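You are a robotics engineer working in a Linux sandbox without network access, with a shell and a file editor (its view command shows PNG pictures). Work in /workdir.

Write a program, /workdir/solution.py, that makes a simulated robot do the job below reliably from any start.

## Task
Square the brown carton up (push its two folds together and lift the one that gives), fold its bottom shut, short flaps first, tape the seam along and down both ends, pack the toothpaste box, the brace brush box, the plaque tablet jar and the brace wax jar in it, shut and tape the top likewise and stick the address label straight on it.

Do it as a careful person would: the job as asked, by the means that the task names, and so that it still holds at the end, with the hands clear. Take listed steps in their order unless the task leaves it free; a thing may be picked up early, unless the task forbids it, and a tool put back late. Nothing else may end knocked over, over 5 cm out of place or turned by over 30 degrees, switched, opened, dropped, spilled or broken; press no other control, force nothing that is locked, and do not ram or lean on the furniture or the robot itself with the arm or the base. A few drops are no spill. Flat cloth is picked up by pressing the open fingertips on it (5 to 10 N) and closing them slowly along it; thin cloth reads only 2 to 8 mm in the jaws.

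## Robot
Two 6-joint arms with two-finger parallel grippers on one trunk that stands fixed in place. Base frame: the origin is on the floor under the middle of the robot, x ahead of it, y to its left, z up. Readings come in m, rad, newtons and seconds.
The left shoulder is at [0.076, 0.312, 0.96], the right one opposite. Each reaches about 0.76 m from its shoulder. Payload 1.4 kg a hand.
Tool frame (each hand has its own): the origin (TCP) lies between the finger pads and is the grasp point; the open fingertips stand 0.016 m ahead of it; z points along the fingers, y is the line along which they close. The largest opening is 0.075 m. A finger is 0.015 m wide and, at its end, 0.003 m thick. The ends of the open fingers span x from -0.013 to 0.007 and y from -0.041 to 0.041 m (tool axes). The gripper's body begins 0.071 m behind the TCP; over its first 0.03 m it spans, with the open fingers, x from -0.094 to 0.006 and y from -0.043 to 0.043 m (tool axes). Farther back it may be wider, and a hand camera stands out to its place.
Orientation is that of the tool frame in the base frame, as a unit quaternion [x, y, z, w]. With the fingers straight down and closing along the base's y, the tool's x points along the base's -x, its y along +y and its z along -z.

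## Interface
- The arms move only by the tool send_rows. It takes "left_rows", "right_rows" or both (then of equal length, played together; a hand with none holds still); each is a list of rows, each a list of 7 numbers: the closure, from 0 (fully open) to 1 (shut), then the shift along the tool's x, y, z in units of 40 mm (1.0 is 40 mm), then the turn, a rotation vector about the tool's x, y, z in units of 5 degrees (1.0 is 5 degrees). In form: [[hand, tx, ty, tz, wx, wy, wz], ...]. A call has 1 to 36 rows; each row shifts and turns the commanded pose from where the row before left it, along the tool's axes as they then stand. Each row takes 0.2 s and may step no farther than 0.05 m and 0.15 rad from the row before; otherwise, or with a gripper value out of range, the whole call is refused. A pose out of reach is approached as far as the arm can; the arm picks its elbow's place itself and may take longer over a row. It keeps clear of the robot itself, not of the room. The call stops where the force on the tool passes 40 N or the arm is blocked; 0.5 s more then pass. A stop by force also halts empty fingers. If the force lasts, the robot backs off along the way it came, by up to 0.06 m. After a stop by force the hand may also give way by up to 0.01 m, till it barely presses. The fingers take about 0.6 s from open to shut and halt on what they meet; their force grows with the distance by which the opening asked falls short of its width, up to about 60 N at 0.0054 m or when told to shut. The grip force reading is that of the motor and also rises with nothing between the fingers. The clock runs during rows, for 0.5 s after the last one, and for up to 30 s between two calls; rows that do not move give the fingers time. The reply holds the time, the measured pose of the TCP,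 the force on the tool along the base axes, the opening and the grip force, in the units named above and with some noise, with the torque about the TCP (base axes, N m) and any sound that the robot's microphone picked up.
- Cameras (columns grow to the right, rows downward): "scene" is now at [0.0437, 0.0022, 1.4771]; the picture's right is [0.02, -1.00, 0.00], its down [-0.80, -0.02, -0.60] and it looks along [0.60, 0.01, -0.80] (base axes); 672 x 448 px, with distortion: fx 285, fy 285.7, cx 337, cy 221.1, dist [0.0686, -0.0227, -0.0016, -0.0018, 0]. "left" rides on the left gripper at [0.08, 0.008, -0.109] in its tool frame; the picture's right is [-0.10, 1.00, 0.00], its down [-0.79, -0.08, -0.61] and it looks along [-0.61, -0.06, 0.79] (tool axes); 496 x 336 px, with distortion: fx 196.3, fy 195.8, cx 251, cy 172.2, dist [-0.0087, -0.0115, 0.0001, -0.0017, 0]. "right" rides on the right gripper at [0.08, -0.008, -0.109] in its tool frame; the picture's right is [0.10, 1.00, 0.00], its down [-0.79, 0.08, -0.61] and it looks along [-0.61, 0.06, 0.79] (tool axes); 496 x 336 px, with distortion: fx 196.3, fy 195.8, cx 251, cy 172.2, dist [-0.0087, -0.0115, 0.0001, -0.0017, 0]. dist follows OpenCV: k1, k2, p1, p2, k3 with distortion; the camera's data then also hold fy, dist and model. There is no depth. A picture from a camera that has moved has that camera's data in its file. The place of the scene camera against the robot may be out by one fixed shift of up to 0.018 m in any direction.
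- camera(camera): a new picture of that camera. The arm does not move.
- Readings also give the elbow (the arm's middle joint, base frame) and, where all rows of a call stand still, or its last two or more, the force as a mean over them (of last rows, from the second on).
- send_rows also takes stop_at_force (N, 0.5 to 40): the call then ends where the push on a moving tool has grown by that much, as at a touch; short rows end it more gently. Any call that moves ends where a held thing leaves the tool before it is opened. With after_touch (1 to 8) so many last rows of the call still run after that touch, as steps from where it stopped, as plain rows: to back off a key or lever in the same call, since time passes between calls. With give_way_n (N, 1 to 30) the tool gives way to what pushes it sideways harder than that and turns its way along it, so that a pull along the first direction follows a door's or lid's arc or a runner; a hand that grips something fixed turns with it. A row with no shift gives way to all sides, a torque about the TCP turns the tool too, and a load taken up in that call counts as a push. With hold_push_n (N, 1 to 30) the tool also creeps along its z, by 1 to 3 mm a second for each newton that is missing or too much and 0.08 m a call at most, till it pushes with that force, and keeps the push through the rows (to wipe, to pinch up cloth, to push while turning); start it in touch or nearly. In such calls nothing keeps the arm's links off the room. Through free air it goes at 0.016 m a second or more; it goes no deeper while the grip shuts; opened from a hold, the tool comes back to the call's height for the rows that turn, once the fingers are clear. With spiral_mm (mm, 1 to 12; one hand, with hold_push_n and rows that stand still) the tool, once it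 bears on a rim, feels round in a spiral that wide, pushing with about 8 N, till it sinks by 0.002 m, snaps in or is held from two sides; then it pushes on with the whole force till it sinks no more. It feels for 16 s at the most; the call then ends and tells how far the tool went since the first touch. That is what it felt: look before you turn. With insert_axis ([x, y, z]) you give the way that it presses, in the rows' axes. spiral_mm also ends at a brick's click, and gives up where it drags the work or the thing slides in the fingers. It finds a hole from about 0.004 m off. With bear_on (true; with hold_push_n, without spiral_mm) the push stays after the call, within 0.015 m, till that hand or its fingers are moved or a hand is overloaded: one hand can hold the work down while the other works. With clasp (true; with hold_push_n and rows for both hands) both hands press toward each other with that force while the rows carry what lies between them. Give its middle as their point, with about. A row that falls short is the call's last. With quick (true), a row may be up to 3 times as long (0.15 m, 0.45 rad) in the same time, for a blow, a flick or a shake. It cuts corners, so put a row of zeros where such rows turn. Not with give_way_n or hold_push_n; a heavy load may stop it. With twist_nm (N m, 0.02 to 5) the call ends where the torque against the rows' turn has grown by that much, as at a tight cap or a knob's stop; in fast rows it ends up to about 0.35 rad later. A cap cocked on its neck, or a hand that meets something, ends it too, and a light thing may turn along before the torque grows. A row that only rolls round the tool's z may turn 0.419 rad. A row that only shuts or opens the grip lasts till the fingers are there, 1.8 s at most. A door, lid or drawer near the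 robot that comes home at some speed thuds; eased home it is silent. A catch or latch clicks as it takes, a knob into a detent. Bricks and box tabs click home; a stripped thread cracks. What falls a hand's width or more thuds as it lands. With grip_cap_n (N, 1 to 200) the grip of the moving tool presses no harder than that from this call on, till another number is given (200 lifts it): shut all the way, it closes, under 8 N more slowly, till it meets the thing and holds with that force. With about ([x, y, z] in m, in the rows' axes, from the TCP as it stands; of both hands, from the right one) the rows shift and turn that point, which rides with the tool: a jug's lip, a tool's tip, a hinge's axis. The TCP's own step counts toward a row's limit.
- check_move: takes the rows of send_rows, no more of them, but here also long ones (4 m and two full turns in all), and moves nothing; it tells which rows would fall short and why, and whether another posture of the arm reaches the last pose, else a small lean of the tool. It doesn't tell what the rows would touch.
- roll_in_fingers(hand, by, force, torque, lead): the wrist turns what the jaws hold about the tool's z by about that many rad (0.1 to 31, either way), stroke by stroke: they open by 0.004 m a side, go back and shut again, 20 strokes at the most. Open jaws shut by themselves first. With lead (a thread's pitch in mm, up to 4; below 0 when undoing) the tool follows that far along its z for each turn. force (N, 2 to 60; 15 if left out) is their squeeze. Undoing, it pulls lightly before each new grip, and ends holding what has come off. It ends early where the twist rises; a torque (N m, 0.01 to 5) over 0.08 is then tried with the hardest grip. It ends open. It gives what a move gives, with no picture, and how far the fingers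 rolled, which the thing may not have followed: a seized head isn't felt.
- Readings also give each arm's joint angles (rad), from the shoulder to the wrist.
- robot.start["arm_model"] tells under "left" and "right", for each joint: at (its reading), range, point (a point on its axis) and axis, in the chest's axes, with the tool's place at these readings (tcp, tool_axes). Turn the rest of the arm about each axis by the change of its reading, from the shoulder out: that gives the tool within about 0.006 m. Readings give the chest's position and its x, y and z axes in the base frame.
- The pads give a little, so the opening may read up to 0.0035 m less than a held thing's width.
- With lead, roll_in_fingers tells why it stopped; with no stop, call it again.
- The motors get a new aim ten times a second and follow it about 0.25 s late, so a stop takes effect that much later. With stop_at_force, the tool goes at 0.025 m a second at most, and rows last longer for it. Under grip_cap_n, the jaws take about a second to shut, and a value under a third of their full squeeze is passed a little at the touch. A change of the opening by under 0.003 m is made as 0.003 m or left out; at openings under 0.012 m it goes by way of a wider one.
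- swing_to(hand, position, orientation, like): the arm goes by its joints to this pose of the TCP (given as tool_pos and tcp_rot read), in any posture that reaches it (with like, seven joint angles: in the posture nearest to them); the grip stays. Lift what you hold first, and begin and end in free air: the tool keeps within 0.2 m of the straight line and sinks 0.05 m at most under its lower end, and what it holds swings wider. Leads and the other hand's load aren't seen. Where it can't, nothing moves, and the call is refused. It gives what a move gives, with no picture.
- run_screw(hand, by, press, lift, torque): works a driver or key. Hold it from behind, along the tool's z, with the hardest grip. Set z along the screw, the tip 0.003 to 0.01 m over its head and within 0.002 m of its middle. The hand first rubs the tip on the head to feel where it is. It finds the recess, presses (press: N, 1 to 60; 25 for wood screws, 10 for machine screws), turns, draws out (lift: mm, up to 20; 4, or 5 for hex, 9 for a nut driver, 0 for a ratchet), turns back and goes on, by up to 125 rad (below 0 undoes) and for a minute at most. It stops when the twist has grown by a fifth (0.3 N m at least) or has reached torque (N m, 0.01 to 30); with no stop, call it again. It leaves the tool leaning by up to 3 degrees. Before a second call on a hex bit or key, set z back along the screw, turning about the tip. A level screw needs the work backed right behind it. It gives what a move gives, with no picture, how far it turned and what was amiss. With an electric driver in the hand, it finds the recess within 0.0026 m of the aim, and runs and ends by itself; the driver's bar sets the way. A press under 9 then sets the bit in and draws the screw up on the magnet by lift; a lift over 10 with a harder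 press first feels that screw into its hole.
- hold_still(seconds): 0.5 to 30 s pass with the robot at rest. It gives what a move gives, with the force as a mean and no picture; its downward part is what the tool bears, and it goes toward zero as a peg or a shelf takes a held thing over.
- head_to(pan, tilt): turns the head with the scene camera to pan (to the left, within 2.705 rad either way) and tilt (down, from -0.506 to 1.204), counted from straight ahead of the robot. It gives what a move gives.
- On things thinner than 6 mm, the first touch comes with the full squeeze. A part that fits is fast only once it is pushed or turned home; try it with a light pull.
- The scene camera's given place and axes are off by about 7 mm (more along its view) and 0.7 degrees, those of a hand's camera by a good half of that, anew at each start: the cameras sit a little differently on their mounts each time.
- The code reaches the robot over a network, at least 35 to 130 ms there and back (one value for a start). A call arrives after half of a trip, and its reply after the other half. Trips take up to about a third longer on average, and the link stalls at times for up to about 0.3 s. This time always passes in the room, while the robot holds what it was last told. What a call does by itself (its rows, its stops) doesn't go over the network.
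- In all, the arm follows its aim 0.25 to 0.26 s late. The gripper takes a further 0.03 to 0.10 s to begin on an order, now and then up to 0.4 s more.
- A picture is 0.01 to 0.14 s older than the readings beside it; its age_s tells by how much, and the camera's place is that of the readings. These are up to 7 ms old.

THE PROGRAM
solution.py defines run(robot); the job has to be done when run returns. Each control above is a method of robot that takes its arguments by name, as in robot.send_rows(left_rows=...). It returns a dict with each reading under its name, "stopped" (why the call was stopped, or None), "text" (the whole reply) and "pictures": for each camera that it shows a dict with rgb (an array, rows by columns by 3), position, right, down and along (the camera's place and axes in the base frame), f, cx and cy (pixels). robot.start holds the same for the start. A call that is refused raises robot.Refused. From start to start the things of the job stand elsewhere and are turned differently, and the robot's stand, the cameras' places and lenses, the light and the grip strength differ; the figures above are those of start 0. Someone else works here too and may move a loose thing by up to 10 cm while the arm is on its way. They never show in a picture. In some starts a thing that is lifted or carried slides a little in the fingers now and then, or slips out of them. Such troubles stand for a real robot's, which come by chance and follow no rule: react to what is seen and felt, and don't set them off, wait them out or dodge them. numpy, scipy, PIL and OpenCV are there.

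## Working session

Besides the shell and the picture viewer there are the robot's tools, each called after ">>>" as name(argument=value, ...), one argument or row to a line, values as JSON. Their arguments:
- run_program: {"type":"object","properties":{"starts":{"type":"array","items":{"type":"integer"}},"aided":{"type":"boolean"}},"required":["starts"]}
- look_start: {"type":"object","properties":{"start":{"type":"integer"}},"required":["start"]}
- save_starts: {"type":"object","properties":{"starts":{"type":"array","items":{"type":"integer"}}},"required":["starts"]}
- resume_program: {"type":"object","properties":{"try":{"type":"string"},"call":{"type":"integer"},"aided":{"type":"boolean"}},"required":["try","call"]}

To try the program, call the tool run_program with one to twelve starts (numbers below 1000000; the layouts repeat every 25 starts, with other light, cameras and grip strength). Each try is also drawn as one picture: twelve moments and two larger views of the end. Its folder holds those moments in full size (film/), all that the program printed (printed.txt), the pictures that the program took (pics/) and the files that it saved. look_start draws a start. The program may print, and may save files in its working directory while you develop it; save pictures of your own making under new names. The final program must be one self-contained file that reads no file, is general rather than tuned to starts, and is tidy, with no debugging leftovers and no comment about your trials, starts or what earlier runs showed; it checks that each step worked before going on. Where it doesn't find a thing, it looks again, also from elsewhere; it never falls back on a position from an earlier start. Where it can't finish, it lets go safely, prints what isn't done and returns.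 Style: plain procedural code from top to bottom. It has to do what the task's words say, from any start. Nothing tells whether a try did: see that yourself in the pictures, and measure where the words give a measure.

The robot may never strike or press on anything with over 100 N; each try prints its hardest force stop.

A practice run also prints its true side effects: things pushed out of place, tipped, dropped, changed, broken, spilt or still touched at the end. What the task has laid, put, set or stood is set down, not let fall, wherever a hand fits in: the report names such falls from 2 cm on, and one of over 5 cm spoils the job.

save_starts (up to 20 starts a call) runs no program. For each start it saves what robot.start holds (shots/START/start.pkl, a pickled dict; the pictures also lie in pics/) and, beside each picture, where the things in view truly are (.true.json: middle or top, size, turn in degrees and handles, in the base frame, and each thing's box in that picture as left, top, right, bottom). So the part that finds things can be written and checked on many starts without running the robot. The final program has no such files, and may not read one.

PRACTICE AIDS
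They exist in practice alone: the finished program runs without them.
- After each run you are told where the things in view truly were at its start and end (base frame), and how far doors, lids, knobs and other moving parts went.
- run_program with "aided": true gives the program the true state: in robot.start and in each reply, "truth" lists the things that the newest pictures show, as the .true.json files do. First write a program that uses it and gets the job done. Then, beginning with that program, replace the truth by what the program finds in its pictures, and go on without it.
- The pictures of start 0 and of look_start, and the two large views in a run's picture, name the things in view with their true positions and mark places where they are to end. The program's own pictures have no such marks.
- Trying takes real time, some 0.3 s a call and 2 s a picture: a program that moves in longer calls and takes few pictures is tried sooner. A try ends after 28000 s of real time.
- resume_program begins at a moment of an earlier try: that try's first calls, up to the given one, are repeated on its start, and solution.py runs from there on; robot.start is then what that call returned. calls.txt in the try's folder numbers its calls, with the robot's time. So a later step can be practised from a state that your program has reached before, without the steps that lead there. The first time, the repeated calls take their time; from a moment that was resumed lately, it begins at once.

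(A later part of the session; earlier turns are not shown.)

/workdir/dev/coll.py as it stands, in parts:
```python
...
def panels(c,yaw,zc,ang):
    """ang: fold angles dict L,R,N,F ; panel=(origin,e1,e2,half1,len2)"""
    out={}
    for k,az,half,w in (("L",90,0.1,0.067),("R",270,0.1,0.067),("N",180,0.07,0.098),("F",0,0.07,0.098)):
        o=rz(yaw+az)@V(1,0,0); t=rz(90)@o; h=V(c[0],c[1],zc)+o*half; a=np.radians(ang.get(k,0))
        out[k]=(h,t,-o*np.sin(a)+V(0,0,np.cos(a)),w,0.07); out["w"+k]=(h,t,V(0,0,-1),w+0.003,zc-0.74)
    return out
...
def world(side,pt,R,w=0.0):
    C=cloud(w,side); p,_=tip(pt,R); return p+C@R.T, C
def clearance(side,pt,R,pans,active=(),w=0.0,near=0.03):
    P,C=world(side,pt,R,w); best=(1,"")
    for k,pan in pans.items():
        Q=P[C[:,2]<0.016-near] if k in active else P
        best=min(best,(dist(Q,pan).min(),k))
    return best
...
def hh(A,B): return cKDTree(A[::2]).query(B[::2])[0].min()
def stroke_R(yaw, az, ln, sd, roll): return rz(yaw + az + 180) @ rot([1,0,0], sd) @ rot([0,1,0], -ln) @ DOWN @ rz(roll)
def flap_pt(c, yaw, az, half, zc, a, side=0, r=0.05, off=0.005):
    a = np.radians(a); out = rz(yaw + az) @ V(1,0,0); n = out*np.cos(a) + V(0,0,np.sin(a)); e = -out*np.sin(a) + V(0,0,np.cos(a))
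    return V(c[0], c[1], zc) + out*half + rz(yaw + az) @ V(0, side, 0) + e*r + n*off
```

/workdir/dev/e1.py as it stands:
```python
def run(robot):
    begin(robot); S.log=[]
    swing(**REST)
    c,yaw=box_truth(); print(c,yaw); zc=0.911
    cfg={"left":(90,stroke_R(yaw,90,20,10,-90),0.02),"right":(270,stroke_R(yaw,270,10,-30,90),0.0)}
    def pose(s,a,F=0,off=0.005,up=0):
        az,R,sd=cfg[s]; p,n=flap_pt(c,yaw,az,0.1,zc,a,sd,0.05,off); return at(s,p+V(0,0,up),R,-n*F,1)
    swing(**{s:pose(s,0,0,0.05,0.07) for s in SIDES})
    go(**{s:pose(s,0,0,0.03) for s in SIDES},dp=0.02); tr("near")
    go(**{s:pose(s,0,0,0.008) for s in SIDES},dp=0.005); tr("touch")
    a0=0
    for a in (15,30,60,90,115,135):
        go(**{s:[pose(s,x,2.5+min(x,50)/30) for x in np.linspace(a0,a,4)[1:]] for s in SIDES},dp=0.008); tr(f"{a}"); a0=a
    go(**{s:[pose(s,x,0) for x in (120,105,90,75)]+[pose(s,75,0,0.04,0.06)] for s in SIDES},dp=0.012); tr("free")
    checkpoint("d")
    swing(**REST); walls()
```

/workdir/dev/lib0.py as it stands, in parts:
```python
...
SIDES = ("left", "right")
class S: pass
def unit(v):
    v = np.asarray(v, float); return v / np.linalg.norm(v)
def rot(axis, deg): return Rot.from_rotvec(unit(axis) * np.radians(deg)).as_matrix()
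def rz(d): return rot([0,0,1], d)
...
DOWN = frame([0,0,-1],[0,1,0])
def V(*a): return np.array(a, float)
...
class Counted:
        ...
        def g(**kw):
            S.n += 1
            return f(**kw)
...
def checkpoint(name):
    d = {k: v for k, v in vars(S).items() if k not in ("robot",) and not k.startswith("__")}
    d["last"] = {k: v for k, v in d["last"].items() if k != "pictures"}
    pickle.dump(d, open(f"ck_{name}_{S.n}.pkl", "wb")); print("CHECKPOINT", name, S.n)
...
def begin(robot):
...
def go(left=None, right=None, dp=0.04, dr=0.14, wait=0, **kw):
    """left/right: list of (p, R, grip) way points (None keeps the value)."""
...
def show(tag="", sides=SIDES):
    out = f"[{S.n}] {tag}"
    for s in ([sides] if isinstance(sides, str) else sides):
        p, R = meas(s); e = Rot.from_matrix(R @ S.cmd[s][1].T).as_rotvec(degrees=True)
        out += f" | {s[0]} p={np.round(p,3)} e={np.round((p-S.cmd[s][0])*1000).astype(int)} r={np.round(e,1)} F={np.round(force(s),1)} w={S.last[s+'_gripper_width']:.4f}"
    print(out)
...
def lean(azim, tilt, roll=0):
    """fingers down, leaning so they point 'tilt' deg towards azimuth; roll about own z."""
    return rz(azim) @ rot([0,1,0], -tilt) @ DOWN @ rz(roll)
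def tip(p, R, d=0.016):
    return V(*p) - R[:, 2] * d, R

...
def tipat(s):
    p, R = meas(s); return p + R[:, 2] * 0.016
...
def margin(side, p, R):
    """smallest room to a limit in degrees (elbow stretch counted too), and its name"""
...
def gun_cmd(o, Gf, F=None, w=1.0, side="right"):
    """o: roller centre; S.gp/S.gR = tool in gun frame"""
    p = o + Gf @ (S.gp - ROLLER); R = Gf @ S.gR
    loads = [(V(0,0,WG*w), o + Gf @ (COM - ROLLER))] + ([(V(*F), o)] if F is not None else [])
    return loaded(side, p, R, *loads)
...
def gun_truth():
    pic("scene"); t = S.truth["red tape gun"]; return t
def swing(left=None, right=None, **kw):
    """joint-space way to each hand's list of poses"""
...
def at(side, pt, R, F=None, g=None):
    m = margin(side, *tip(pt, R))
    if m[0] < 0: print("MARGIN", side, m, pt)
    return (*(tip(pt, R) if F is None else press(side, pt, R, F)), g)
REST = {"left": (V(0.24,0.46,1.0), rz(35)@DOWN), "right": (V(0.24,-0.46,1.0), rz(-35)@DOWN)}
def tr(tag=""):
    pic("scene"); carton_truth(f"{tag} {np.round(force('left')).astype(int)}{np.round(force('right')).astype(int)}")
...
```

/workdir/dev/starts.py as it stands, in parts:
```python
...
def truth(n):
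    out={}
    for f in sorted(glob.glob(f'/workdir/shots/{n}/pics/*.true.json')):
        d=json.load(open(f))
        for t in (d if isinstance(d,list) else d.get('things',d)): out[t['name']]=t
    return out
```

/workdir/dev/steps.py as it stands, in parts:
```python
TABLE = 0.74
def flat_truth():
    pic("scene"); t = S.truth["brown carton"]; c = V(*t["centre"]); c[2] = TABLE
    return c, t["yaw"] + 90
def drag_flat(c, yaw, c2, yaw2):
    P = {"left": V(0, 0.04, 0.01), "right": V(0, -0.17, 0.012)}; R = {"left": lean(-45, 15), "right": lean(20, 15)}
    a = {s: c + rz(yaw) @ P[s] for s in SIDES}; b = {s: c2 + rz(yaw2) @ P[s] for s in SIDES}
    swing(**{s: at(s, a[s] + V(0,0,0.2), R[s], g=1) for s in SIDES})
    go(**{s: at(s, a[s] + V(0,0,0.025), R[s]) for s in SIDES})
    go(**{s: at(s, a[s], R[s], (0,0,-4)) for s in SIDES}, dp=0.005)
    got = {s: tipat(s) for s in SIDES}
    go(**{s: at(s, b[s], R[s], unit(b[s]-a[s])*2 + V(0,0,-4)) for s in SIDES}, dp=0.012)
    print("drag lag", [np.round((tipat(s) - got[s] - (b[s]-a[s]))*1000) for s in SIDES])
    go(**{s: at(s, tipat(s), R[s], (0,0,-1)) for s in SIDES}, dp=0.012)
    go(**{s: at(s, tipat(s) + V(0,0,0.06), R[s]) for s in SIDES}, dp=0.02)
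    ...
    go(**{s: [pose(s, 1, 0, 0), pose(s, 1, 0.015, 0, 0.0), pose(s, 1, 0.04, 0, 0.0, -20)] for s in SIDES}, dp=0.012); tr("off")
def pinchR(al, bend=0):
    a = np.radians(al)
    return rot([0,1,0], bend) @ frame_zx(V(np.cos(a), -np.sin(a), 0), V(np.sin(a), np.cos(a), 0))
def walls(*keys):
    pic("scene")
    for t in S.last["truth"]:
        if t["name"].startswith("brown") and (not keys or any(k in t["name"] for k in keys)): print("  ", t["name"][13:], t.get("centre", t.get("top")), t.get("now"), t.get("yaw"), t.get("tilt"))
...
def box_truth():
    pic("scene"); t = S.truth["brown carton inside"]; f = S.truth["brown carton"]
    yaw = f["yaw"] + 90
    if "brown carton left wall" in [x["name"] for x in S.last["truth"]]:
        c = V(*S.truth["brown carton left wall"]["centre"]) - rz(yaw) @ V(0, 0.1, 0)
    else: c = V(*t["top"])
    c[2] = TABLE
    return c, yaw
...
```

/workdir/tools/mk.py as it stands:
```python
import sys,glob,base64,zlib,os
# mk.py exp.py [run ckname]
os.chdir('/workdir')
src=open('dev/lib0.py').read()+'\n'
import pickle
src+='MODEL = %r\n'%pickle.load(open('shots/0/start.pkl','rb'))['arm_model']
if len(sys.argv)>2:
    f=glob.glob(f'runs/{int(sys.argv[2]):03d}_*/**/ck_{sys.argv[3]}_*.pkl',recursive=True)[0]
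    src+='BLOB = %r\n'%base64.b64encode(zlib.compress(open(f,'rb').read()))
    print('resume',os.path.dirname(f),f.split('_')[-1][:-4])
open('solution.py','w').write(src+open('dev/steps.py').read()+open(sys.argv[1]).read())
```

>>> resume_program(
  try="runs/033_start1",
  call=58,
  aided=true,
)

```text
start 1: the program ran to its end; ended at 114 s after 23 calls; force stops 1, the hardest at 61 N; side effects: none; picture: runs/035_start1/film.png
truly, at the start (base frame, m): brown carton middle [0.454, 0.01, 0.742], turned -90.0 degrees; toothpaste box middle [0.559, 0.249, 0.759], turned -91.0 degrees; brown carton inside top [0.409, 0.01, 0.813], turned -90.0 degrees; brace brush box middle [0.476, 0.251, 0.755], turned -91.0 degrees; plaque tablet jar middle [0.382, 0.292, 0.764], turned -91.0 degrees; brace wax jar middle [0.381, 0.214, 0.76], turned -91.0 degrees; address label middle [0.452, -0.475, 0.815], turned -99.0 degrees; folded teal t-shirt middle [0.444, 0.482, 0.792], turned -90.0 degrees; folded teal t-shirt middle [0.445, 0.483, 0.771], turned -89.0 degrees; label feeder middle [0.483, -0.479, 0.777], turned -99.0 degrees; folded teal t-shirt middle [0.449, 0.476, 0.75], turned -91.0 degrees; red tape gun middle [0.463, -0.299, 0.769], turned 2.0 degrees; brown carton back bottom flap middle [0.368, -0.13, 0.751], turned to 0.0 degrees (shut 90.0, open 0.0); white goods tray middle [0.461, 0.251, 0.745], turned -91.0 degrees; brown carton back wall middle [0.454, -0.13, 0.751], turned to 178.0 degrees (shut 90.0, open 0.0)
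truly, at the end (base frame, m): brown carton middle [0.347, -0.008, 0.861], turned -62.0 degrees; toothpaste box middle [0.559, 0.249, 0.759], turned -91.0 degrees; brown carton inside top [0.411, 0.026, 0.906], turned -62.0 degrees; brace brush box middle [0.476, 0.251, 0.755], turned -91.0 degrees; plaque tablet jar middle [0.382, 0.292, 0.764], turned -91.0 degrees; brace wax jar middle [0.381, 0.214, 0.76], turned -91.0 degrees; address label middle [0.452, -0.475, 0.815], turned -99.0 degrees; folded teal t-shirt middle [0.444, 0.482, 0.792], turned -90.0 degrees; folded teal t-shirt middle [0.445, 0.483, 0.771], turned -89.0 degrees; folded teal t-shirt middle [0.449, 0.476, 0.75], turned -91.0 degrees; label feeder middle [0.483, -0.479, 0.777], turned -99.0 degrees; red tape gun middle [0.463, -0.295, 0.769], turned 1.0 degrees; brown carton left bottom flap middle [0.369, 0.102, 0.944], turned to 1.2 degrees (shut 90.0, open 0.0); white goods tray middle [0.461, 0.251, 0.745], turned -91.0 degrees; brown carton left wall middle [0.369, 0.103, 0.861], turned to 78.3 degrees (shut 90.0, open 0.0); brown carton left top flap middle [0.369, 0.103, 0.779], turned to 0.0 degrees (shut 90.0, open 0.0)
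truly, parts that move: brown carton back bottom flap turns from 90 (shut) to 0 (open) degrees: 0 at the start, -2.3 to 0.8 on the way, -1.6 at the end; brown carton back wall turns from 90 (shut) to 0 (open) degrees: 178 at the start, 101.8 to 178 on the way, 103.2 at the end; brown carton left bottom flap turns from 90 (shut) to 0 (open) degrees: 1.4 at the start, 1.2 to 14.3 on the way, 1.2 at the end; brown carton front bottom flap turns from 90 (shut) to 0 (open) degrees: 0.4 at the start, -0.4 to 0.4 on the way, -0.4 at the end; brown carton left wall turns from 90 (shut) to 0 (open) degrees: 76.7 at the start, 76.7 to 78.3 on the way, 78.3 at the end; brown carton right bottom flap turns from 90 (shut) to 0 (open) degrees: -0 at the start, -0 to 23.3 on the way, 8.8 at the end; brown carton right wall turns from 90 (shut) to 0 (open) degrees: 76.7 at the start, 76.7 to 78.3 on the way, 76.8 at the end; brown carton back top flap turns from 90 (shut) to 0 (open) degrees: 1.1 at the start, 1.1 to 1.1 on the way, 1.1 at the end
[ 0.422 -0.004  0.74 ] 40.0
MARGIN right (np.float64(-2.1836406095495473), 'J3') [ 0.519 -0.119  1.031]
MARGIN right (np.float64(-2.183640609549223), 'J3')
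[63] near [0 1 0][2 0 0] LW=77 RW=77 |  [0.359, -0.038, 0.861] yaw -50.0 tilt 90
[65] touch [ 0  0 -1][4 0 1] LW=77 RW=77 |  [0.359, -0.038, 0.861] yaw -50.0 tilt 90
[67] 15 [-2  4  1][ 3 -2  0] LBF=10 LW=78 RBF=10 RW=78 |  [0.359, -0.038, 0.861] yaw -50.0 tilt 90
[69] 30 [-4  3  3][ 2 -3  3] LBF=14 LW=78 RBF=14 RW=78 |  [0.36, -0.039, 0.861] yaw -50.0 tilt 90
[71] 60 [-4  5  3][ 2 -4  4] BBF=-2 LBF=11 LW=78 RBF=23 RW=78 |  [0.36, -0.039, 0.861] yaw -50.0 tilt 90
[73] 90 [-4  5 14][ 5 -6  6] BBF=-2 LBF=14 LW=78 RBF=19 RW=78 |  [0.359, -0.039, 0.861] yaw -50.0 tilt 90
STOPPED stopped in row 6 (left hand): the force on the tool passed its limit at 61 N (the readings are from after the stop); the commanded pose is now the measured one
   TXT: stops so far: 1, the hardest at 61 N / stopped in row 6 (left hand): the force on the tool passed its limit at 61 N (the readings are from after the stop); the commanded pose is now the measured one
[75] 115 [-1  1  1][ 1 -1  0] BBF=-2 LBF=4 LW=78 RBF=13 RW=78 |  [0.365, -0.045, 0.862] yaw -48.0 tilt 90
[77] 135 [-6  8 25][ 1 -5 16] BBF=-2 LBF=11 LW=78 RBF=13 RW=78 |  [0.366, -0.045, 0.861] yaw -48.0 tilt 90
[79] free [-2  4 -1][ 2 -5 -1] BBF=-2 LBF=5 LW=77 RBF=18 RW=77 |  [0.368, -0.041, 0.945] yaw -40.0 tilt 88
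CHECKPOINT d 79
    [0.347, -0.008, 0.861] None -62.0 90
   inside [0.411, 0.026, 0.906] None -62.0 None
   left bottom flap [0.369, 0.102, 0.944] 1.2 None None
   left wall [0.369, 0.103, 0.861] 78.3 None None
   left top flap [0.369, 0.103, 0.779] 0.0 None None
```

```bash
cd /workdir
awk '/^def run/,0' runs/027_start1/solution.py | cut -c1-240 | head -50; cat runs/027_start1/printed.txt | cut -c1-200 | head -20
```

```text
def run(robot):
    begin(robot); S.log=[]; S.model=MODEL; S.grip["right"]=0.8
    go(right=tip(V(0.36,-0.2,0.98),DOWN))
    g=V(0.479,-0.353,0.769); G=rz(14)
    S.gp=V(-0.075,-0.018,-0.002); S.gR=rot([0,1,0],-20)@DOWN
    h=g+G@S.gp; R=G@S.gR
    go(right=(h+V(0,0,0.08),R,0.3)); go(right=(h,R),dp=0.015); go(right=(None,None,1),wait=3); show("grip","right")
    o=g+G@ROLLER
    go(right=[gun_cmd(o+V(0,0,0.01),G),gun_cmd(o+V(0,0,0.08),G)],dp=0.015); print(gun_at()[0]-o-V(0,0,0.08))
    G2=rz(75); o2=V(0.35,-0.385,0.769)+G2@(ROLLER-V(-0.045,-0.018,0))
    go(right=[gun_cmd(o2+V(0,0,0.08),G2),gun_cmd(o2+V(0,0,0.015),G2)],dp=0.03); print(gun_at()[0]-o2-V(0,0,0.015))
    go(right=gun_cmd(o2+V(0,0,-0.002),G2,w=0),dp=0.005); go(right=(None,None,0.3),wait=2)
    p,R=S.cmd["right"]; go(right=(p+V(0,0,0.09),R)); t=gun_truth(); print(t)
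    g=V(*t["centre"]); G=rz(t["yaw"]); S.gp=V(-0.045,-0.018,-0.002); S.gR=rot([0,1,0],-20)@DOWN@rz(180)
    h=g+G@S.gp; R=G@S.gR
    go(right=[(h+V(0,0,0.1),DOWN),(h+V(0,0,0.08),R)],dr=0.14); pic("right"); go(right=(h,R),dp=0.015); go(right=(None,None,1),wait=3); show("grip","right"); pic("right")
    o=g+G@ROLLER
    go(right=[gun_cmd(o+V(0,0,0.01),G),gun_cmd(o+V(0,0,0.12),G)],dp=0.015); print(gun_at()[0]-o-V(0,0,0.12))
    o=V(0.50,-0.27,0.80); Gf=gunframe(130,10)
    go(right=gun_cmd(o,Gf),dp=0.03,dr=0.1); print(gun_at()[0]-o); print(gun_truth()); show("up","right")
    checkpoint("g")
[4] grip | r p=[ 0.422 -0.388  0.779] e=[11  0 12] r=[ 0.3 -2.4  0.3] F=[-1.8  1.   5.6] w=0.0218
[0.003 0.001 0.   ]
[ 0.003 -0.     0.003]
{'name': 'red tape gun', 'centre': [0.35, -0.345, 0.769], 'size': [0.307, 0.125, 0.058], 'yaw': 76.0, 'tilt': 0, 'foot_top_z': [0.74, 0.798], 'handles': [[0.344, -0.44, 0.769]]}
[14] grip | r p=[ 0.358 -0.393  0.768] e=[2 0 1] r=[ 0.2 -0.3  0.4] F=[-0.2  0.4  0.1] w=0.0218
[0.001 0.001 0.   ]
[ 0. -0.  0.]
{'name': 'red tape gun', 'centre': [0.521, -0.286, 0.946], 'size': [0.307, 0.125, 0.058], 'yaw': -38.0, 'tilt': 92, 'foot_top_z': [0.783, 1.109], 'handles': [[0.497, -0.263, 1.035]]}
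[18] up | r p=[ 0.5   -0.269  0.989] e=[-13  -1 -32] r=[ 1.6  6.9 -1.2] F=[-1.6  0.6 -5. ] w=0.0218
CHECKPOINT g 18
```

```bash
cd /workdir; python3 - <<'E'
s=open('dev/steps.py').read()
a=s.index("def drag_flat("); b=s.index("def pinchR(")
new='''def take_gun(g, yaw, reverse):
    G = rz(yaw)
    S.gp = V(-0.045 if reverse else -0.085, -0.018, -0.002); S.gR = rot([0,1,0], -20) @ DOWN @ rz(180*reverse)
    h = g + G @ S.gp; R = G @ S.gR; o = g + G @ ROLLER
    swing(right=(h + V(0,0,0.1), R, 0.3)); go(right=(h, R), dp=0.015); go(right=(None, None, 1), wait=3, grip_cap_n=200); show("grip", "right")
    go(right=[gun_cmd(o + V(0,0,0.01), G), gun_cmd(o + V(0,0,0.05), G)], dp=0.015)
def lay_gun(g, yaw):
    G = rz(yaw); o = g + G @ ROLLER
    go(right=[gun_cmd(o + V(0,0,0.05), G), gun_cmd(o + V(0,0,0.015), G)], dp=0.03)
    go(right=gun_cmd(o + V(0,0,-0.002), G, w=0), dp=0.005); go(right=(None, None, 0.3), wait=2)
    p, R = S.cmd["right"]; go(right=(p + V(0,0,0.1), R))
def drag_flat(c, yaw, c2, yaw2):
    P = {"left": V(0, 0.04, 0.01), "right": V(0, -0.17, 0.012)}; R = {"left": lean(-45, 15), "right": lean(20, 15)}
    a = {s: c + rz(yaw) @ P[s] for s in SIDES}; b = {s: c2 + rz(yaw2) @ P[s] for s in SIDES}
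    swing(**{s: at(s, a[s] + V(0,0,0.12), R[s], g=1) for s in SIDES})
    go(**{s: at(s, a[s] + V(0,0,0.025), R[s]) for s in SIDES})
    go(**{s: [at(s, a[s] - V(0,0,0.003), R[s]), at(s, a[s], R[s], (0,0,-4))] for s in SIDES}, dp=0.005)
    goal = {s: tipat(s) + b[s] - a[s] for s in SIDES}
    for _ in range(3):
        go(**{s: at(s, b[s], R[s], (0,0,-4)) for s in SIDES}, dp=0.012)
        lag = {s: (goal[s] - tipat(s)) * V(1,1,0) for s in SIDES}; print("drag lag", [np.round(lag[s]*1000) for s in SIDES])
        if max(np.linalg.norm(v) for v in lag.values()) < 0.004: break
        b = {s: b[s] + lag[s] for s in SIDES}
    go(**{s: at(s, tipat(s), R[s], (0,0,-2)) for s in SIDES}, dp=0.012)
    go(**{s: at(s, tipat(s) + V(0,0,0.06), R[s]) for s in SIDES}, dp=0.02)
def square(c, yaw, x, hold=0):
    G = rz(yaw); W = lambda *v: c + G @ V(*v); loc = lambda s: G.T @ (tipat(s) - c)
    RL = G @ lean(-90, 28, -90); RR = G @ lean(90, 18, 90); w = 0.015; zc = 0.0032
    L = lambda F, N=18: at("left", W(x, 0.108, 0.002), RL, G @ V(0, -F, -N))
    swing(left=at("left", W(x, 0.112, 0.07), RL, g=1), right=at("right", W(x, -0.262, 0.08), RR, g=1 - w/0.075))
    go(left=at("left", W(x, 0.11, 0.02), RL), right=at("right", W(x, -0.262, 0.02), RR), dp=0.02)
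    go(left=at("left", W(x, 0.108, 0.002), RL, RL[:,2]*4), right=at("right", W(x, -0.262, zc - 0.002), RR, RR[:,2]*3), dp=0.005)
    go(left=L(0), dp=0.005); z = loc("right")[2]; print("table", loc("left"), loc("right"))
    go(right=at("right", W(x, -0.232, zc - 0.002), RR, G @ V(0,3,-3)), dp=0.005); y = loc("right")[1]
    def rep(tag): tr(f"{tag} {np.round(loc('left')*1000).astype(int)}{np.round(loc('right')*1000).astype(int)}")
    rep("contact"); y = loc("left")[1] - 0.34
    def arc(th, F, N=0, ln=18, H=0):
        a = np.radians(th); d = V(0, 0.14*(1-np.cos(a)), 0.14*np.sin(a) - 0.005); u = unit(V(0,0.34,0) - d)
        return at("right", W(*(V(x,y,z) + d)), G @ lean(90, ln, 90), G @ (u*F + V(0,H,-N)))
    go(left=L(4), right=arc(2, 7, 2), dp=0.005); rep("2"); y = loc("right")[1]
    go(left=L(5), right=arc(8, 7), dp=0.005)
    go(left=L(12), right=arc(10, 18), dp=0.01, dr=0.04); rep("10")
    go(right=arc(20, 17), dp=0.006, dr=0.04); rep("20")
    go(left=L(7), right=[arc(26, 14), arc(32, 11), arc(45, 8)], dp=0.01, dr=0.04); rep("45")
    go(left=L(4, 14), right=[arc(58, 6, 0, 22), arc(70, 5, 0, 26), arc(80, 4.5, 0, 30), arc(90, 4.5, 0, 30), arc(95, 4, 3, 30)], dp=0.012, dr=0.04); rep("95")
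    go(left=[at("left", W(x, 0.13, 0.04), RL), at("left", W(x, 0.25, 0.12), RL), at("left", W(x, 0.33, 0.2), G@lean(-90,10,-90))], dp=0.03)
    go(right=[arc(105, 0, 5, 30, 1)] + [arc(t, 0, 3, 30) for t in (115, 125, 133, 139)], dp=0.012); rep("139")
    def off(): go(right=[arc(t, 0, 1, 30) for t in (130, 120, 110, 100)] + [at("right", W(x, -0.075, 0.16), G @ lean(90, 30, 90)), at("right", W(x, -0.085, 0.19), G @ lean(90, 35, 90))], dp=0.015); tr("free")
    def again(): go(right=[at("right", W(x, -0.13, 0.17), G @ lean(90, 30, 90)), arc(75, 0, 0, 30), arc(90, 2, 4, 30), arc(105, 0, 5, 30, 1)] + [arc(t, 0, 3, 30) for t in (115, 125, 133, 139)], dp=0.012); rep("139")
    off(); S.robot.hold_still(seconds=10); tr("10 s later")
    again(); off(); again(); S.robot.hold_still(seconds=20); off(); S.robot.hold_still(seconds=10); tr("10 s later")
'''
open('dev/steps.py','w').write(s[:a]+new+s[b:])
open('dev/e1.py','w').write('''def run(robot):
    begin(robot); S.log=[]
    swing(**REST)
    t=gun_truth(); g=V(*t["centre"]); S.home=(g,t["yaw"])
    take_gun(g,t["yaw"],0); lay_gun(V(0.49,g[1],g[2]),0); swing(right=REST["right"]); print(gun_truth())
    c,yaw=flat_truth(); drag_flat(c,yaw,V(0.39,0.015,TABLE),0)
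    c,yaw=flat_truth(); print(c,yaw); checkpoint("a")
    square(c,yaw,-0.035); checkpoint("b")
''')
E
python3 tools/mk.py dev/e1.py
```

```text
(no output)
```

>>> run_program(
  starts=[1],
  aided=true,
)

```text
start 1: the program ran to its end; ended at 125 s after 56 calls; force stops 0; side effects: none; picture: runs/036_start1/film.png
truly, at the start (base frame, m): brown carton middle [0.454, 0.01, 0.742], turned -90.0 degrees; toothpaste box middle [0.559, 0.249, 0.759], turned -91.0 degrees; brown carton inside top [0.409, 0.01, 0.813], turned -90.0 degrees; brace brush box middle [0.476, 0.251, 0.755], turned -91.0 degrees; plaque tablet jar middle [0.382, 0.292, 0.764], turned -91.0 degrees; brace wax jar middle [0.381, 0.214, 0.76], turned -91.0 degrees; address label middle [0.452, -0.475, 0.815], turned -99.0 degrees; folded teal t-shirt middle [0.444, 0.482, 0.792], turned -90.0 degrees; folded teal t-shirt middle [0.445, 0.483, 0.771], turned -89.0 degrees; label feeder middle [0.483, -0.479, 0.777], turned -99.0 degrees; folded teal t-shirt middle [0.449, 0.476, 0.75], turned -91.0 degrees; red tape gun middle [0.463, -0.299, 0.769], turned 2.0 degrees; brown carton back bottom flap middle [0.368, -0.13, 0.751], turned to 0.0 degrees (shut 90.0, open 0.0); white goods tray middle [0.461, 0.251, 0.745], turned -91.0 degrees; brown carton back wall middle [0.454, -0.13, 0.751], turned to 178.0 degrees (shut 90.0, open 0.0)
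truly, at the end (base frame, m): brown carton middle [0.401, 0.069, 0.742], turned -92.0 degrees; toothpaste box middle [0.56, 0.253, 0.759], turned -92.0 degrees; brown carton inside top [0.357, 0.071, 0.813], turned -92.0 degrees; brace brush box middle [0.477, 0.256, 0.755], turned -92.0 degrees; plaque tablet jar middle [0.384, 0.3, 0.764], turned -92.0 degrees; brace wax jar middle [0.381, 0.222, 0.76], turned -92.0 degrees; address label middle [0.452, -0.475, 0.815], turned -99.0 degrees; brown carton right wall middle [0.397, -0.044, 0.813], turned to 81.0 degrees (shut 90.0, open 0.0); brown carton right bottom flap middle [0.314, -0.041, 0.812], turned to -0.0 degrees (shut 90.0, open 0.0); brown carton back wall middle [0.4, 0.047, 0.884], turned to 99.0 degrees (shut 90.0, open 0.0); brown carton back bottom flap middle [0.314, 0.05, 0.884], turned to 0.0 degrees (shut 90.0, open 0.0); brown carton right top flap middle [0.479, -0.047, 0.812], turned to -0.0 degrees (shut 90.0, open 0.0); brown carton back top flap middle [0.487, 0.044, 0.884], turned to 0.0 degrees (shut 90.0, open 0.0); brown carton left bottom flap middle [0.322, 0.162, 0.813], turned to 1.0 degrees (shut 90.0, open 0.0); folded teal t-shirt middle [0.444, 0.482, 0.792], turned -90.0 degrees; brown carton left wall middle [0.405, 0.16, 0.813], turned to 81.0 degrees (shut 90.0, open 0.0)
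truly, parts that move: brown carton back bottom flap turns from 90 (shut) to 0 (open) degrees: 0 at the start, 0 to 0 on the way, 0 at the end; brown carton back wall turns from 90 (shut) to 0 (open) degrees: 178 at the start, 45 to 178 on the way, 99 at the end; brown carton back top flap turns from 90 (shut) to 0 (open) degrees: 0 at the start, 0 to 0 on the way, 0 at the end; brown carton front bottom flap turns from 90 (shut) to 0 (open) degrees: 0 at the start, 0 to 0.2 on the way, 0.2 at the end; brown carton left wall turns from 90 (shut) to 0 (open) degrees: 2 at the start, 2 to 135 on the way, 81 at the end; brown carton left bottom flap turns from 90 (shut) to 0 (open) degrees: 0 at the start, 0 to 1 on the way, 1 at the end; brown carton left top flap turns from 90 (shut) to 0 (open) degrees: 0 at the start, 0 to 0 on the way, 0 at the end; brown carton front top flap turns from 90 (shut) to 0 (open) degrees: 0 at the start, 0 to 0 on the way, 0 at the end
[5] grip | r p=[ 0.379 -0.322  0.768] e=[ 0 -2  1] r=[-0.5 -0.  -0.2] F=[-1.3  0.5 -0.8] w=0.0218
{'name': 'red tape gun', 'centre': [0.489, -0.299, 0.769], 'size': [0.307, 0.125, 0.058], 'yaw': 2.0, 'tilt': 0, 'foot_top_z': [0.74, 0.798], 'handles': [[0.396, -0.319, 0.769]]}
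drag lag [array([-17.,   3.,  -0.]), array([-17.,  -3.,  -0.])]
drag lag [array([ 0.,  2., -0.]), array([ 1., -2., -0.])]
[0.4   0.015 0.74 ] 2.0
CHECKPOINT a 21
table [-0.035  0.111  0.003] [-0.035 -0.261  0.001]
[27] contact [-35 111   3][ -32 -234    2] [ 0  0 18][ 1 -5  4] LW=2 |  [0.402, 0.028, 0.742] yaw -90.0 tilt 0
[29] 2 [-35 109   3][ -32 -231    2] [ 0  3 18][ 0 -9  4] LW=2 |  [0.402, 0.028, 0.742] yaw -89.0 tilt 0
[32] 10 [-36 107   4][ -30 -226   20] [-1 10 19][  2 -16   1] LW=9 |  [0.403, 0.028, 0.742] yaw -89.0 tilt 0
[34] 20 [-36 107   4][ -29 -220   45] [ 0 10 16][  2 -16   2] LW=20 |  [0.403, 0.028, 0.742] yaw -89.0 tilt 0
[36] 45 [-35 108   3][ -29 -189   99] [ 2  6 19][ 0 -7  4] LW=45 |  [0.403, 0.027, 0.742] yaw -89.0 tilt 0
[38] 95 [-35 109   4][-33 -90 139] [ 0  6 14][-2 -8  6] LW=91 RW=91 |  [0.4, 0.024, 0.743] yaw -91.0 tilt 1
[41] 139 [-36 328 198][-36  12 102] [0 0 0][-1 -4  7] LW=135 RW=135 |  [0.4, 0.028, 0.742] yaw -89.0 tilt 0
[43] free [0 0 0][1 1 0] LW=81 |  [0.399, 0.03, 0.742] yaw -89.0 tilt 0
[45] 10 s later [0 0 0][1 1 0] LW=81 |  [0.399, 0.03, 0.742] yaw -89.0 tilt 0
[47] 139 [-35 328 198][-40   5  81] [0 0 0][-1 -1  2] LW=128 RW=128 |  [0.4, 0.06, 0.743] yaw -92.0 tilt 0
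[49] free [-1  0  0][0 0 0] LW=81 RW=81 |  [0.401, 0.064, 0.742] yaw -92.0 tilt 0
[51] 139 [-35 328 199][-41   5  80] [1 0 0][-1 -2  1] LW=126 RW=126 |  [0.4, 0.065, 0.742] yaw -92.0 tilt 0
[54] free [0 0 0][-1  0 -1] LW=81 RW=81 |  [0.401, 0.069, 0.742] yaw -92.0 tilt 0
[56] 10 s later [0 0 0][-1  0 -1] LW=81 RW=81 |  [0.401, 0.069, 0.742] yaw -92.0 tilt 0
CHECKPOINT b 56
```

```bash
cd /workdir
cat > dev/e1.py <<'E'
def ang(k):
    return S.truth["brown carton "+k]["now"]
def run(robot):
    begin(robot); S.log=[]
    swing(**REST)
    c,yaw=box_truth(); print(c,yaw); zc=0.911
    cfg={"left":(90,stroke_R(yaw,90,20,10,-90),0.022),"right":(270,stroke_R(yaw,270,10,-30,90),0.012)}
    def pose(s,a,F=0,off=0.005,up=0):
        az,R,sd=cfg[s]; p,n=flap_pt(c,yaw,az,0.1,zc,a,sd,0.057,off); return at(s,p+V(0,0,up),R,-n*F,1)
    swing(**{s:pose(s,0,0,0.04,0.04) for s in SIDES})
    go(**{s:pose(s,0,0,0.03) for s in SIDES},dp=0.02)
    go(**{s:pose(s,0,2,0.005) for s in SIDES},dp=0.005); tr("touch")
    a={s:0 for s in SIDES}; F={s:3 for s in SIDES}
    for i in range(22):
        go(**{s:pose(s,a[s]+8,F[s]) for s in SIDES},dp=0.005)
        U=rz(yaw+90); m=lambda s:np.round(U.T@(tipat(s)-V(c[0],c[1],zc))*1000).astype(int)
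        tr(f"{F['left']},{F['right']} {m('left')}{m('right')}")
        for s in SIDES:
            n=ang(s+" bottom flap"); F[s]=min(14,F[s]+(1.5 if n<a[s]+5 else -1 if n>a[s]+11 else 0)); a[s]=n
        if min(a.values())>128: break
    go(**{s:[pose(s,a[s]-x,0) for x in (0,15,30,45,60)]+[pose(s,a[s]-60,0,0.04,0.06)] for s in SIDES},dp=0.012); tr("free")
    checkpoint("d")
E
sed -i 's/out += f" | {k} {tr\[k\].get(.centre., tr\[k\].get(.top.))} yaw {tr\[k\].get(.yaw.)} tilt {tr\[k\].get(.tilt.)}"/out += f" |{np.round(V(*tr[k][\x27centre\x27])*1000).astype(int)} {tr[k][\x27yaw\x27]:.0f} {tr[k][\x27tilt\x27]}"/' dev/lib0.py; grep -n "out += f\" |" dev/lib0.py
python3 tools/mk.py dev/e1.py 33 c
```

```text
102:        out += f" | {s[0]} p={np.round(p,3)} e={np.round((p-S.cmd[s][0])*1000).astype(int)} r={np.round(e,1)} F={np.round(force(s),1)} w={S.last[s+'_gripper_width']:.4f}"
129:        if k in tr: out += f" |{np.round(V(*tr[k]['centre'])*1000).astype(int)} {tr[k]['yaw']:.0f} {tr[k]['tilt']}"
resume runs/033_start1 58
```

>>> resume_program(
  try="runs/033_start1",
  call=58,
  aided=true,
)

```text
start 1: the program ran to its end; ended at 118 s after 38 calls; force stops 0; side effects: none; picture: runs/037_start1/film.png
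truly, at the start (base frame, m): brown carton middle [0.454, 0.01, 0.742], turned -90.0 degrees; toothpaste box middle [0.559, 0.249, 0.759], turned -91.0 degrees; brown carton inside top [0.409, 0.01, 0.813], turned -90.0 degrees; brace brush box middle [0.476, 0.251, 0.755], turned -91.0 degrees; plaque tablet jar middle [0.382, 0.292, 0.764], turned -91.0 degrees; brace wax jar middle [0.381, 0.214, 0.76], turned -91.0 degrees; address label middle [0.452, -0.475, 0.815], turned -99.0 degrees; folded teal t-shirt middle [0.444, 0.482, 0.792], turned -90.0 degrees; folded teal t-shirt middle [0.445, 0.483, 0.771], turned -89.0 degrees; label feeder middle [0.483, -0.479, 0.777], turned -99.0 degrees; folded teal t-shirt middle [0.449, 0.476, 0.75], turned -91.0 degrees; red tape gun middle [0.463, -0.299, 0.769], turned 2.0 degrees; brown carton back bottom flap middle [0.368, -0.13, 0.751], turned to 0.0 degrees (shut 90.0, open 0.0); white goods tray middle [0.461, 0.251, 0.745], turned -91.0 degrees; brown carton back wall middle [0.454, -0.13, 0.751], turned to 178.0 degrees (shut 90.0, open 0.0)
truly, at the end (base frame, m): brown carton middle [0.361, -0.045, 0.861], turned -49.0 degrees; toothpaste box middle [0.559, 0.249, 0.759], turned -91.0 degrees; brown carton inside top [0.416, 0.002, 0.906], turned -49.0 degrees; brace brush box middle [0.476, 0.251, 0.755], turned -91.0 degrees; plaque tablet jar middle [0.382, 0.292, 0.764], turned -91.0 degrees; brace wax jar middle [0.381, 0.214, 0.76], turned -91.0 degrees; brown carton left bottom flap middle [0.372, 0.05, 0.92], turned to 70.7 degrees (shut 90.0, open 0.0); brown carton front bottom flap middle [0.361, -0.045, 0.948], turned to -0.6 degrees (shut 90.0, open 0.0); brown carton right bottom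 flap middle [0.463, -0.051, 0.919], turned to 71.9 degrees (shut 90.0, open 0.0); brown carton back bottom flap middle [0.475, 0.045, 0.948], turned to -1.5 degrees (shut 90.0, open 0.0); brown carton left wall middle [0.351, 0.077, 0.861], turned to 87.2 degrees (shut 90.0, open 0.0); brown carton right wall middle [0.485, -0.077, 0.861], turned to 87.2 degrees (shut 90.0, open 0.0); brown carton back wall middle [0.474, 0.044, 0.861], turned to 92.8 degrees (shut 90.0, open 0.0); brown carton left top flap middle [0.351, 0.077, 0.779], turned to 0.0 degrees (shut 90.0, open 0.0); brown carton right top flap middle [0.484, -0.077, 0.779], turned to 0.0 degrees (shut 90.0, open 0.0); brown carton front top flap middle [0.362, -0.044, 0.775], turned to 1.7 degrees (shut 90.0, open 0.0)
truly, parts that move: brown carton back bottom flap turns from 90 (shut) to 0 (open) degrees: 0 at the start, -2.1 to 0.8 on the way, -1.5 at the end; brown carton back wall turns from 90 (shut) to 0 (open) degrees: 178 at the start, 92.7 to 178 on the way, 92.8 at the end; brown carton left bottom flap turns from 90 (shut) to 0 (open) degrees: 1.4 at the start, 1.4 to 128.7 on the way, 70.7 at the end; brown carton front bottom flap turns from 90 (shut) to 0 (open) degrees: 0.4 at the start, -2.5 to 0.4 on the way, -0.6 at the end; brown carton left wall turns from 90 (shut) to 0 (open) degrees: 76.7 at the start, 76.7 to 87.3 on the way, 87.2 at the end; brown carton right bottom flap turns from 90 (shut) to 0 (open) degrees: -0 at the start, -0 to 130.7 on the way, 71.9 at the end; brown carton right wall turns from 90 (shut) to 0 (open) degrees: 76.7 at the start, 76.7 to 87.3 on the way, 87.2 at the end; brown carton back top flap turns from 90 (shut) to 0 (open) degrees: 1.1 at the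 start, 1.1 to 1.1 on the way, 1.1 at the end
[ 0.422 -0.004  0.74 ] 40.0
[64] touch [0 0 0][ 2 -1  1] LBF=4 LW=77 RBF=3 RW=77 |[359 -37 861] -49 90
[66] 3,3 [95 22 60][-91 -12  56] [0 2 2][ 4 -2  0] LBF=9 LW=78 RBF=8 RW=78 |[359 -38 861] -49 90
[68] 3,3 [92 22 58][-89 -13  56] [-3  2  2][ 0 -3  2] LBF=12 LW=78 RBF=10 RW=78 |[359 -38 861] -49 90
[70] 4.5,4.5 [87 23 57][-84 -12  55] [-5  4  2][ 3 -3  2] LBF=15 LW=82 RBF=14 RW=82 |[361 -43 861] -49 90
[72] 6.0,6.0 [83 23 56][-76 -12  53] [-3  4  2][ 2 -3  2] LBF=21 LW=83 RBF=20 RW=83 |[361 -43 861] -48 90
[74] 6.0,6.0 [78 24 53][-72 -13  52] [-3  3  4][ 4 -3  4] LBF=27 LW=83 RBF=27 RW=83 |[361 -43 861] -48 90
[76] 6.0,6.0 [73 24 50][-68 -13  49] [-3  3  4][ 2 -4  1] FBF=-2 LBF=33 LW=83 RBF=32 RW=83 |[361 -43 861] -48 90
[78] 6.0,6.0 [69 24 47][-64 -14  47] [-3  4  4][ 4 -2  4] BBF=-2 FBF=-2 LBF=39 LW=83 RBF=37 RW=83 |[362 -43 861] -49 90
[80] 6.0,7.5 [64 24 40][-51 -11  38] [-2  3  3][5 0 4] BBF=-2 FBF=-2 LBF=51 LW=86 RBF=51 RW=86 |[361 -44 861] -49 90
[82] 5.0,6.5 [59 24 33][-45 -11  28] [-2  2  3][2 0 4] BBF=-2 FBF=-2 LBF=61 LW=86 RBF=64 RW=86 |[361 -44 861] -49 90
[84] 5.0,5.5 [55 24 23][-42 -10  20] [-2  1  4][3 2 5] BBF=-2 FBF=-2 LBF=74 LW=87 RBF=74 RW=87 |[361 -45 861] -49 90
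[86] 4.0,5.5 [53 23 10][-40 -10   8] [-1  1  4][1 0 4] BBF=-2 FBF=-2 LBF=88 LW=87 RBF=88 RW=87 |[361 -45 861] -49 90
[88] 3.0,4.5 [53 24 -3][-42  -9  -3] [-1  2  5][0 1 3] BBF=-2 FBF=-2 LBF=104 LW=87 RBF=102 RW=87 |[361 -45 861] -49 90
[90] 2.0,3.5 [ 51  22 -14][-47 -10 -14] [ 2 -1  3][0 1 4] BBF=-2 FBF=-2 LBF=116 LW=87 RBF=115 RW=87 |[361 -45 861] -49 90
[92] 1.0,2.5 [ 45  22 -22][-48 -12 -23] [ 1 -1  2][1 1 3] BBF=-2 FBF=-2 LBF=121 LW=87 RBF=125 RW=87 |[361 -45 861] -49 90
[94] 2.5,2.5 [ 51  22 -30][-51 -12 -29] [ 2 -2  2][-2  1  3] BBF=-2 LBF=129 LW=87 RBF=131 RW=87 |[361 -45 861] -49 90
[96] free [0 1 0][-1  0 -1] BBF=-2 LBF=71 LW=87 RBF=72 RW=87 |[361 -45 861] -49 90
CHECKPOINT d 96
```

```bash
cd /workdir
cat > tmp/s1.py <<'E'
import sys; sys.path.insert(0,'dev')
from coll import *
import itertools
CS=(V(0.41,-0.05,0),V(0.41,0.0,0),V(0.47,0.03,0),V(0.47,-0.03,0))
for yaw,u in ((30,0.05),(40,0.05)):
 best={}
 for key,side,az in (("F","left",0),("N","right",180)):
  res=[]; s=1 if side=="left" else -1
  opts=itertools.product((-20,-10,0,10),(20,30,40,50),(0,)) if s>0 else itertools.product((20,30,40,50,60),(-30,-15,0,15,30),(-90,0,90))
  for ln,sd,roll in opts:
    R=stroke_R(yaw,az,ln,sd,roll) if s<0 else rz(yaw+270)@rot([1,0,0],-ln)@rot([0,1,0],-sd)@DOWN
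    pt=lambda c,zc,a: flap_pt(c,yaw,az,0.07,zc,a,s*u,0.052)
    m=min(margin(side,*tip(pt(c,zc,a),R)) for c in CS for a in (-20,90) for zc in (0.841,0.911))
    cl=min(clearance(side,pt(CS[0],0.911,a),R,panels(CS[0],yaw,0.911,{"N":a,"F":a,"L":90,"R":90}),(key,"w"+key),near=0.05) for a in (0,30,60,90))
    res.append((round(min(m[0],cl[0]*1000)),(round(m[0]),m[1],round(cl[0]*1000),cl[1],ln,sd,roll),[world(side,pt(CS[0],0.911,a),R)[0] for a in (90,)]))
  res.sort(key=lambda r:-r[0]); best[side]=res[:30]
 print(*[r[1] for r in best["left"][:6]])
 out=[]
 for a in best["left"]:
  for b in best["right"]:
    both=hh(a[2][0],b[2][0])*1000
    out.append((round(min(a[0],b[0],both/2)),round(both),a[1],b[1]))
 out.sort(reverse=True); print(yaw,*out[:5],sep="\n  ")
E
time python3 tmp/s1.py; python3 -c "
import sys; sys.path.insert(0,'dev')
from off import *
print((rz(40+270)@rot([1,0,0],-10)@rot([0,1,0],-30)@DOWN)[:,2]@rz(40))"
```

```text
(12, 'J3', 3, 'L', -10, 20, 0) (30, 'J4', 2, 'L', -20, 20, 0) (48, 'J4', 2, 'L', -20, 30, 0) (37, 'J4', 2, 'L', -10, 30, 0) (24, 'J3', 2, 'L', 0, 30, 0) (42, 'J4', 2, 'L', 0, 40, 0)
30
  (3, 10, (12, 'J3', 3, 'L', -10, 20, 0), (13, 'J6', 3, 'L', 50, 0, 90))
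  (3, 7, (12, 'J3', 3, 'L', -10, 20, 0), (25, 'J3', 3, 'L', 50, 0, -90))
  (3, 6, (12, 'J3', 3, 'L', -10, 20, 0), (35, 'J3', 3, 'L', 40, 0, -90))
  (2, 32, (24, 'J3', 2, 'L', 0, 30, 0), (9, 'body', 2, 'L', 60, 0, -90))
  (2, 31, (42, 'J4', 2, 'L', 0, 40, 0), (9, 'body', 2, 'L', 60, 0, -90))
(21, 'J4', 3, 'L', -10, 20, 0) (7, 'J3', 3, 'L', 0, 20, 0) (30, 'J4', 2, 'L', -20, 20, 0) (48, 'J4', 2, 'L', -20, 30, 0) (41, 'J4', 2, 'L', -10, 30, 0) (33, 'J4', 2, 'L', 0, 30, 0)
40
  (3, 24, (7, 'J3', 3, 'L', 0, 20, 0), (17, 'J3', 3, 'L', 50, 0, -90))
  (3, 23, (7, 'J3', 3, 'L', 0, 20, 0), (16, 'J3', 3, 'L', 50, 0, 90))
  (3, 10, (21, 'J4', 3, 'L', -10, 20, 0), (16, 'J3', 3, 'L', 50, 0, 90))
  (3, 9, (7, 'J3', 3, 'L', 0, 20, 0), (28, 'J3', 3, 'L', 40, 0, -90))
  (3, 9, (7, 'J3', 3, 'L', 0, 20, 0), (26, 'J6', 3, 'L', 40, 0, 90))
[-0.15  -0.5   -0.853]
real	0m2.323s
user	0m2.058s
sys	0m0.168s
```

```bash
cd /workdir; cat >> dev/steps.py <<'E'
def fold_pair(c, yaw, zc, half, cfg, goal, F0, r=0.057, verbose=True):
    """cfg: side -> (azimuth of the wall, R, offset along the hinge)"""
    def pose(s, a, F=0, off=0.005, up=0):
        az, R, sd = cfg[s]; p, n = flap_pt(c, yaw, az, half, zc, a, sd, r, off); return at(s, p + V(0,0,up), R, -n*F, 1)
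    def angle(s):
        d = rz(yaw + cfg[s][0]).T @ (tipat(s) - V(c[0], c[1], zc))
        return np.degrees(np.arctan2(half - d[0], d[2])) % 360 + 5 if d[2] < 0 else np.degrees(np.arctan2(half - d[0], d[2])) + 5
    swing(**{s: pose(s, 0, 0, 0.035, 0.05) for s in SIDES})
    go(**{s: pose(s, 0, 0, 0.025) for s in SIDES}, dp=0.02)
    go(**{s: pose(s, 0, 2, 0.005) for s in SIDES}, dp=0.005)
    a = {s: angle(s) for s in SIDES}; F = {s: F0 for s in SIDES}
    for i in range(25):
        lead = min(a.values()) + 14
        go(**{s: pose(s, min(a[s] + 10, lead, goal[s]), F[s]) for s in SIDES}, dp=0.005)
        for s in SIDES:
            n = angle(s); want = min(a[s] + 10, lead, goal[s]); F[s] = np.clip(F[s] + (1.5 if n < want - 5 else -1 if n > want + 1 else 0), 2, 16); a[s] = n
        if verbose: tr(f"{F['left']},{F['right']} {a['left']:.0f},{a['right']:.0f}")
        if all(a[s] > goal[s] - 4 for s in SIDES): break
    return pose
def seam_R(yaw, sd=30, ln=0): return rz(yaw + 270) @ rot([1,0,0], -ln) @ rot([0,1,0], -sd) @ DOWN
E
cat > dev/e1.py <<'E'
def run(robot):
    begin(robot); S.log=[]
    swing(**REST)
    c,yaw=box_truth(); c=V(0.418,0.0,TABLE); print(c,yaw); zc=0.9135
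    RL=seam_R(yaw); U=lambda v,u,z: V(c[0],c[1],zc)+rz(yaw)@V(v,u,z)
    pose=fold_pair(c,yaw,zc,0.07,{"left":(0,RL,0.05),"right":(180,stroke_R(yaw,180,50,0,-90),-0.05)},{"left":80,"right":88},6,0.052)
    checkpoint("e")
    go(right=pose("right",90,8,0.004),left=at("left",U(0.02,0.05,0.012),RL,(0,0,-5)),dp=0.004); tr("N down")
    go(right=at("right",U(-0.045,0.03,0.002),S.cmd["right"][1] if 0 else stroke_R(yaw,180,50,0,-90),(0,0,-12)),dp=0.004); tr("N aside")
    go(left=[at("left",U(0.02-0.02*k,0.05,0.012),RL,(0,0,-5),1-0.6*k) for k in (0.25,0.5,0.75,1)],dp=0.005,wait=2); tr("opened")
    go(left=at("left",U(0,0.05,0.003),RL,(0,0,-16)),dp=0.004); tr("pressed")
    go(right=at("right",U(-0.09,0.03,0.05),stroke_R(yaw,180,50,0,-90)),dp=0.01); swing(right=REST["right"]); tr("alone"); walls()
    checkpoint("f")
E
python3 tools/mk.py dev/e1.py 37 d
```

```text
resume runs/037_start1 96
```

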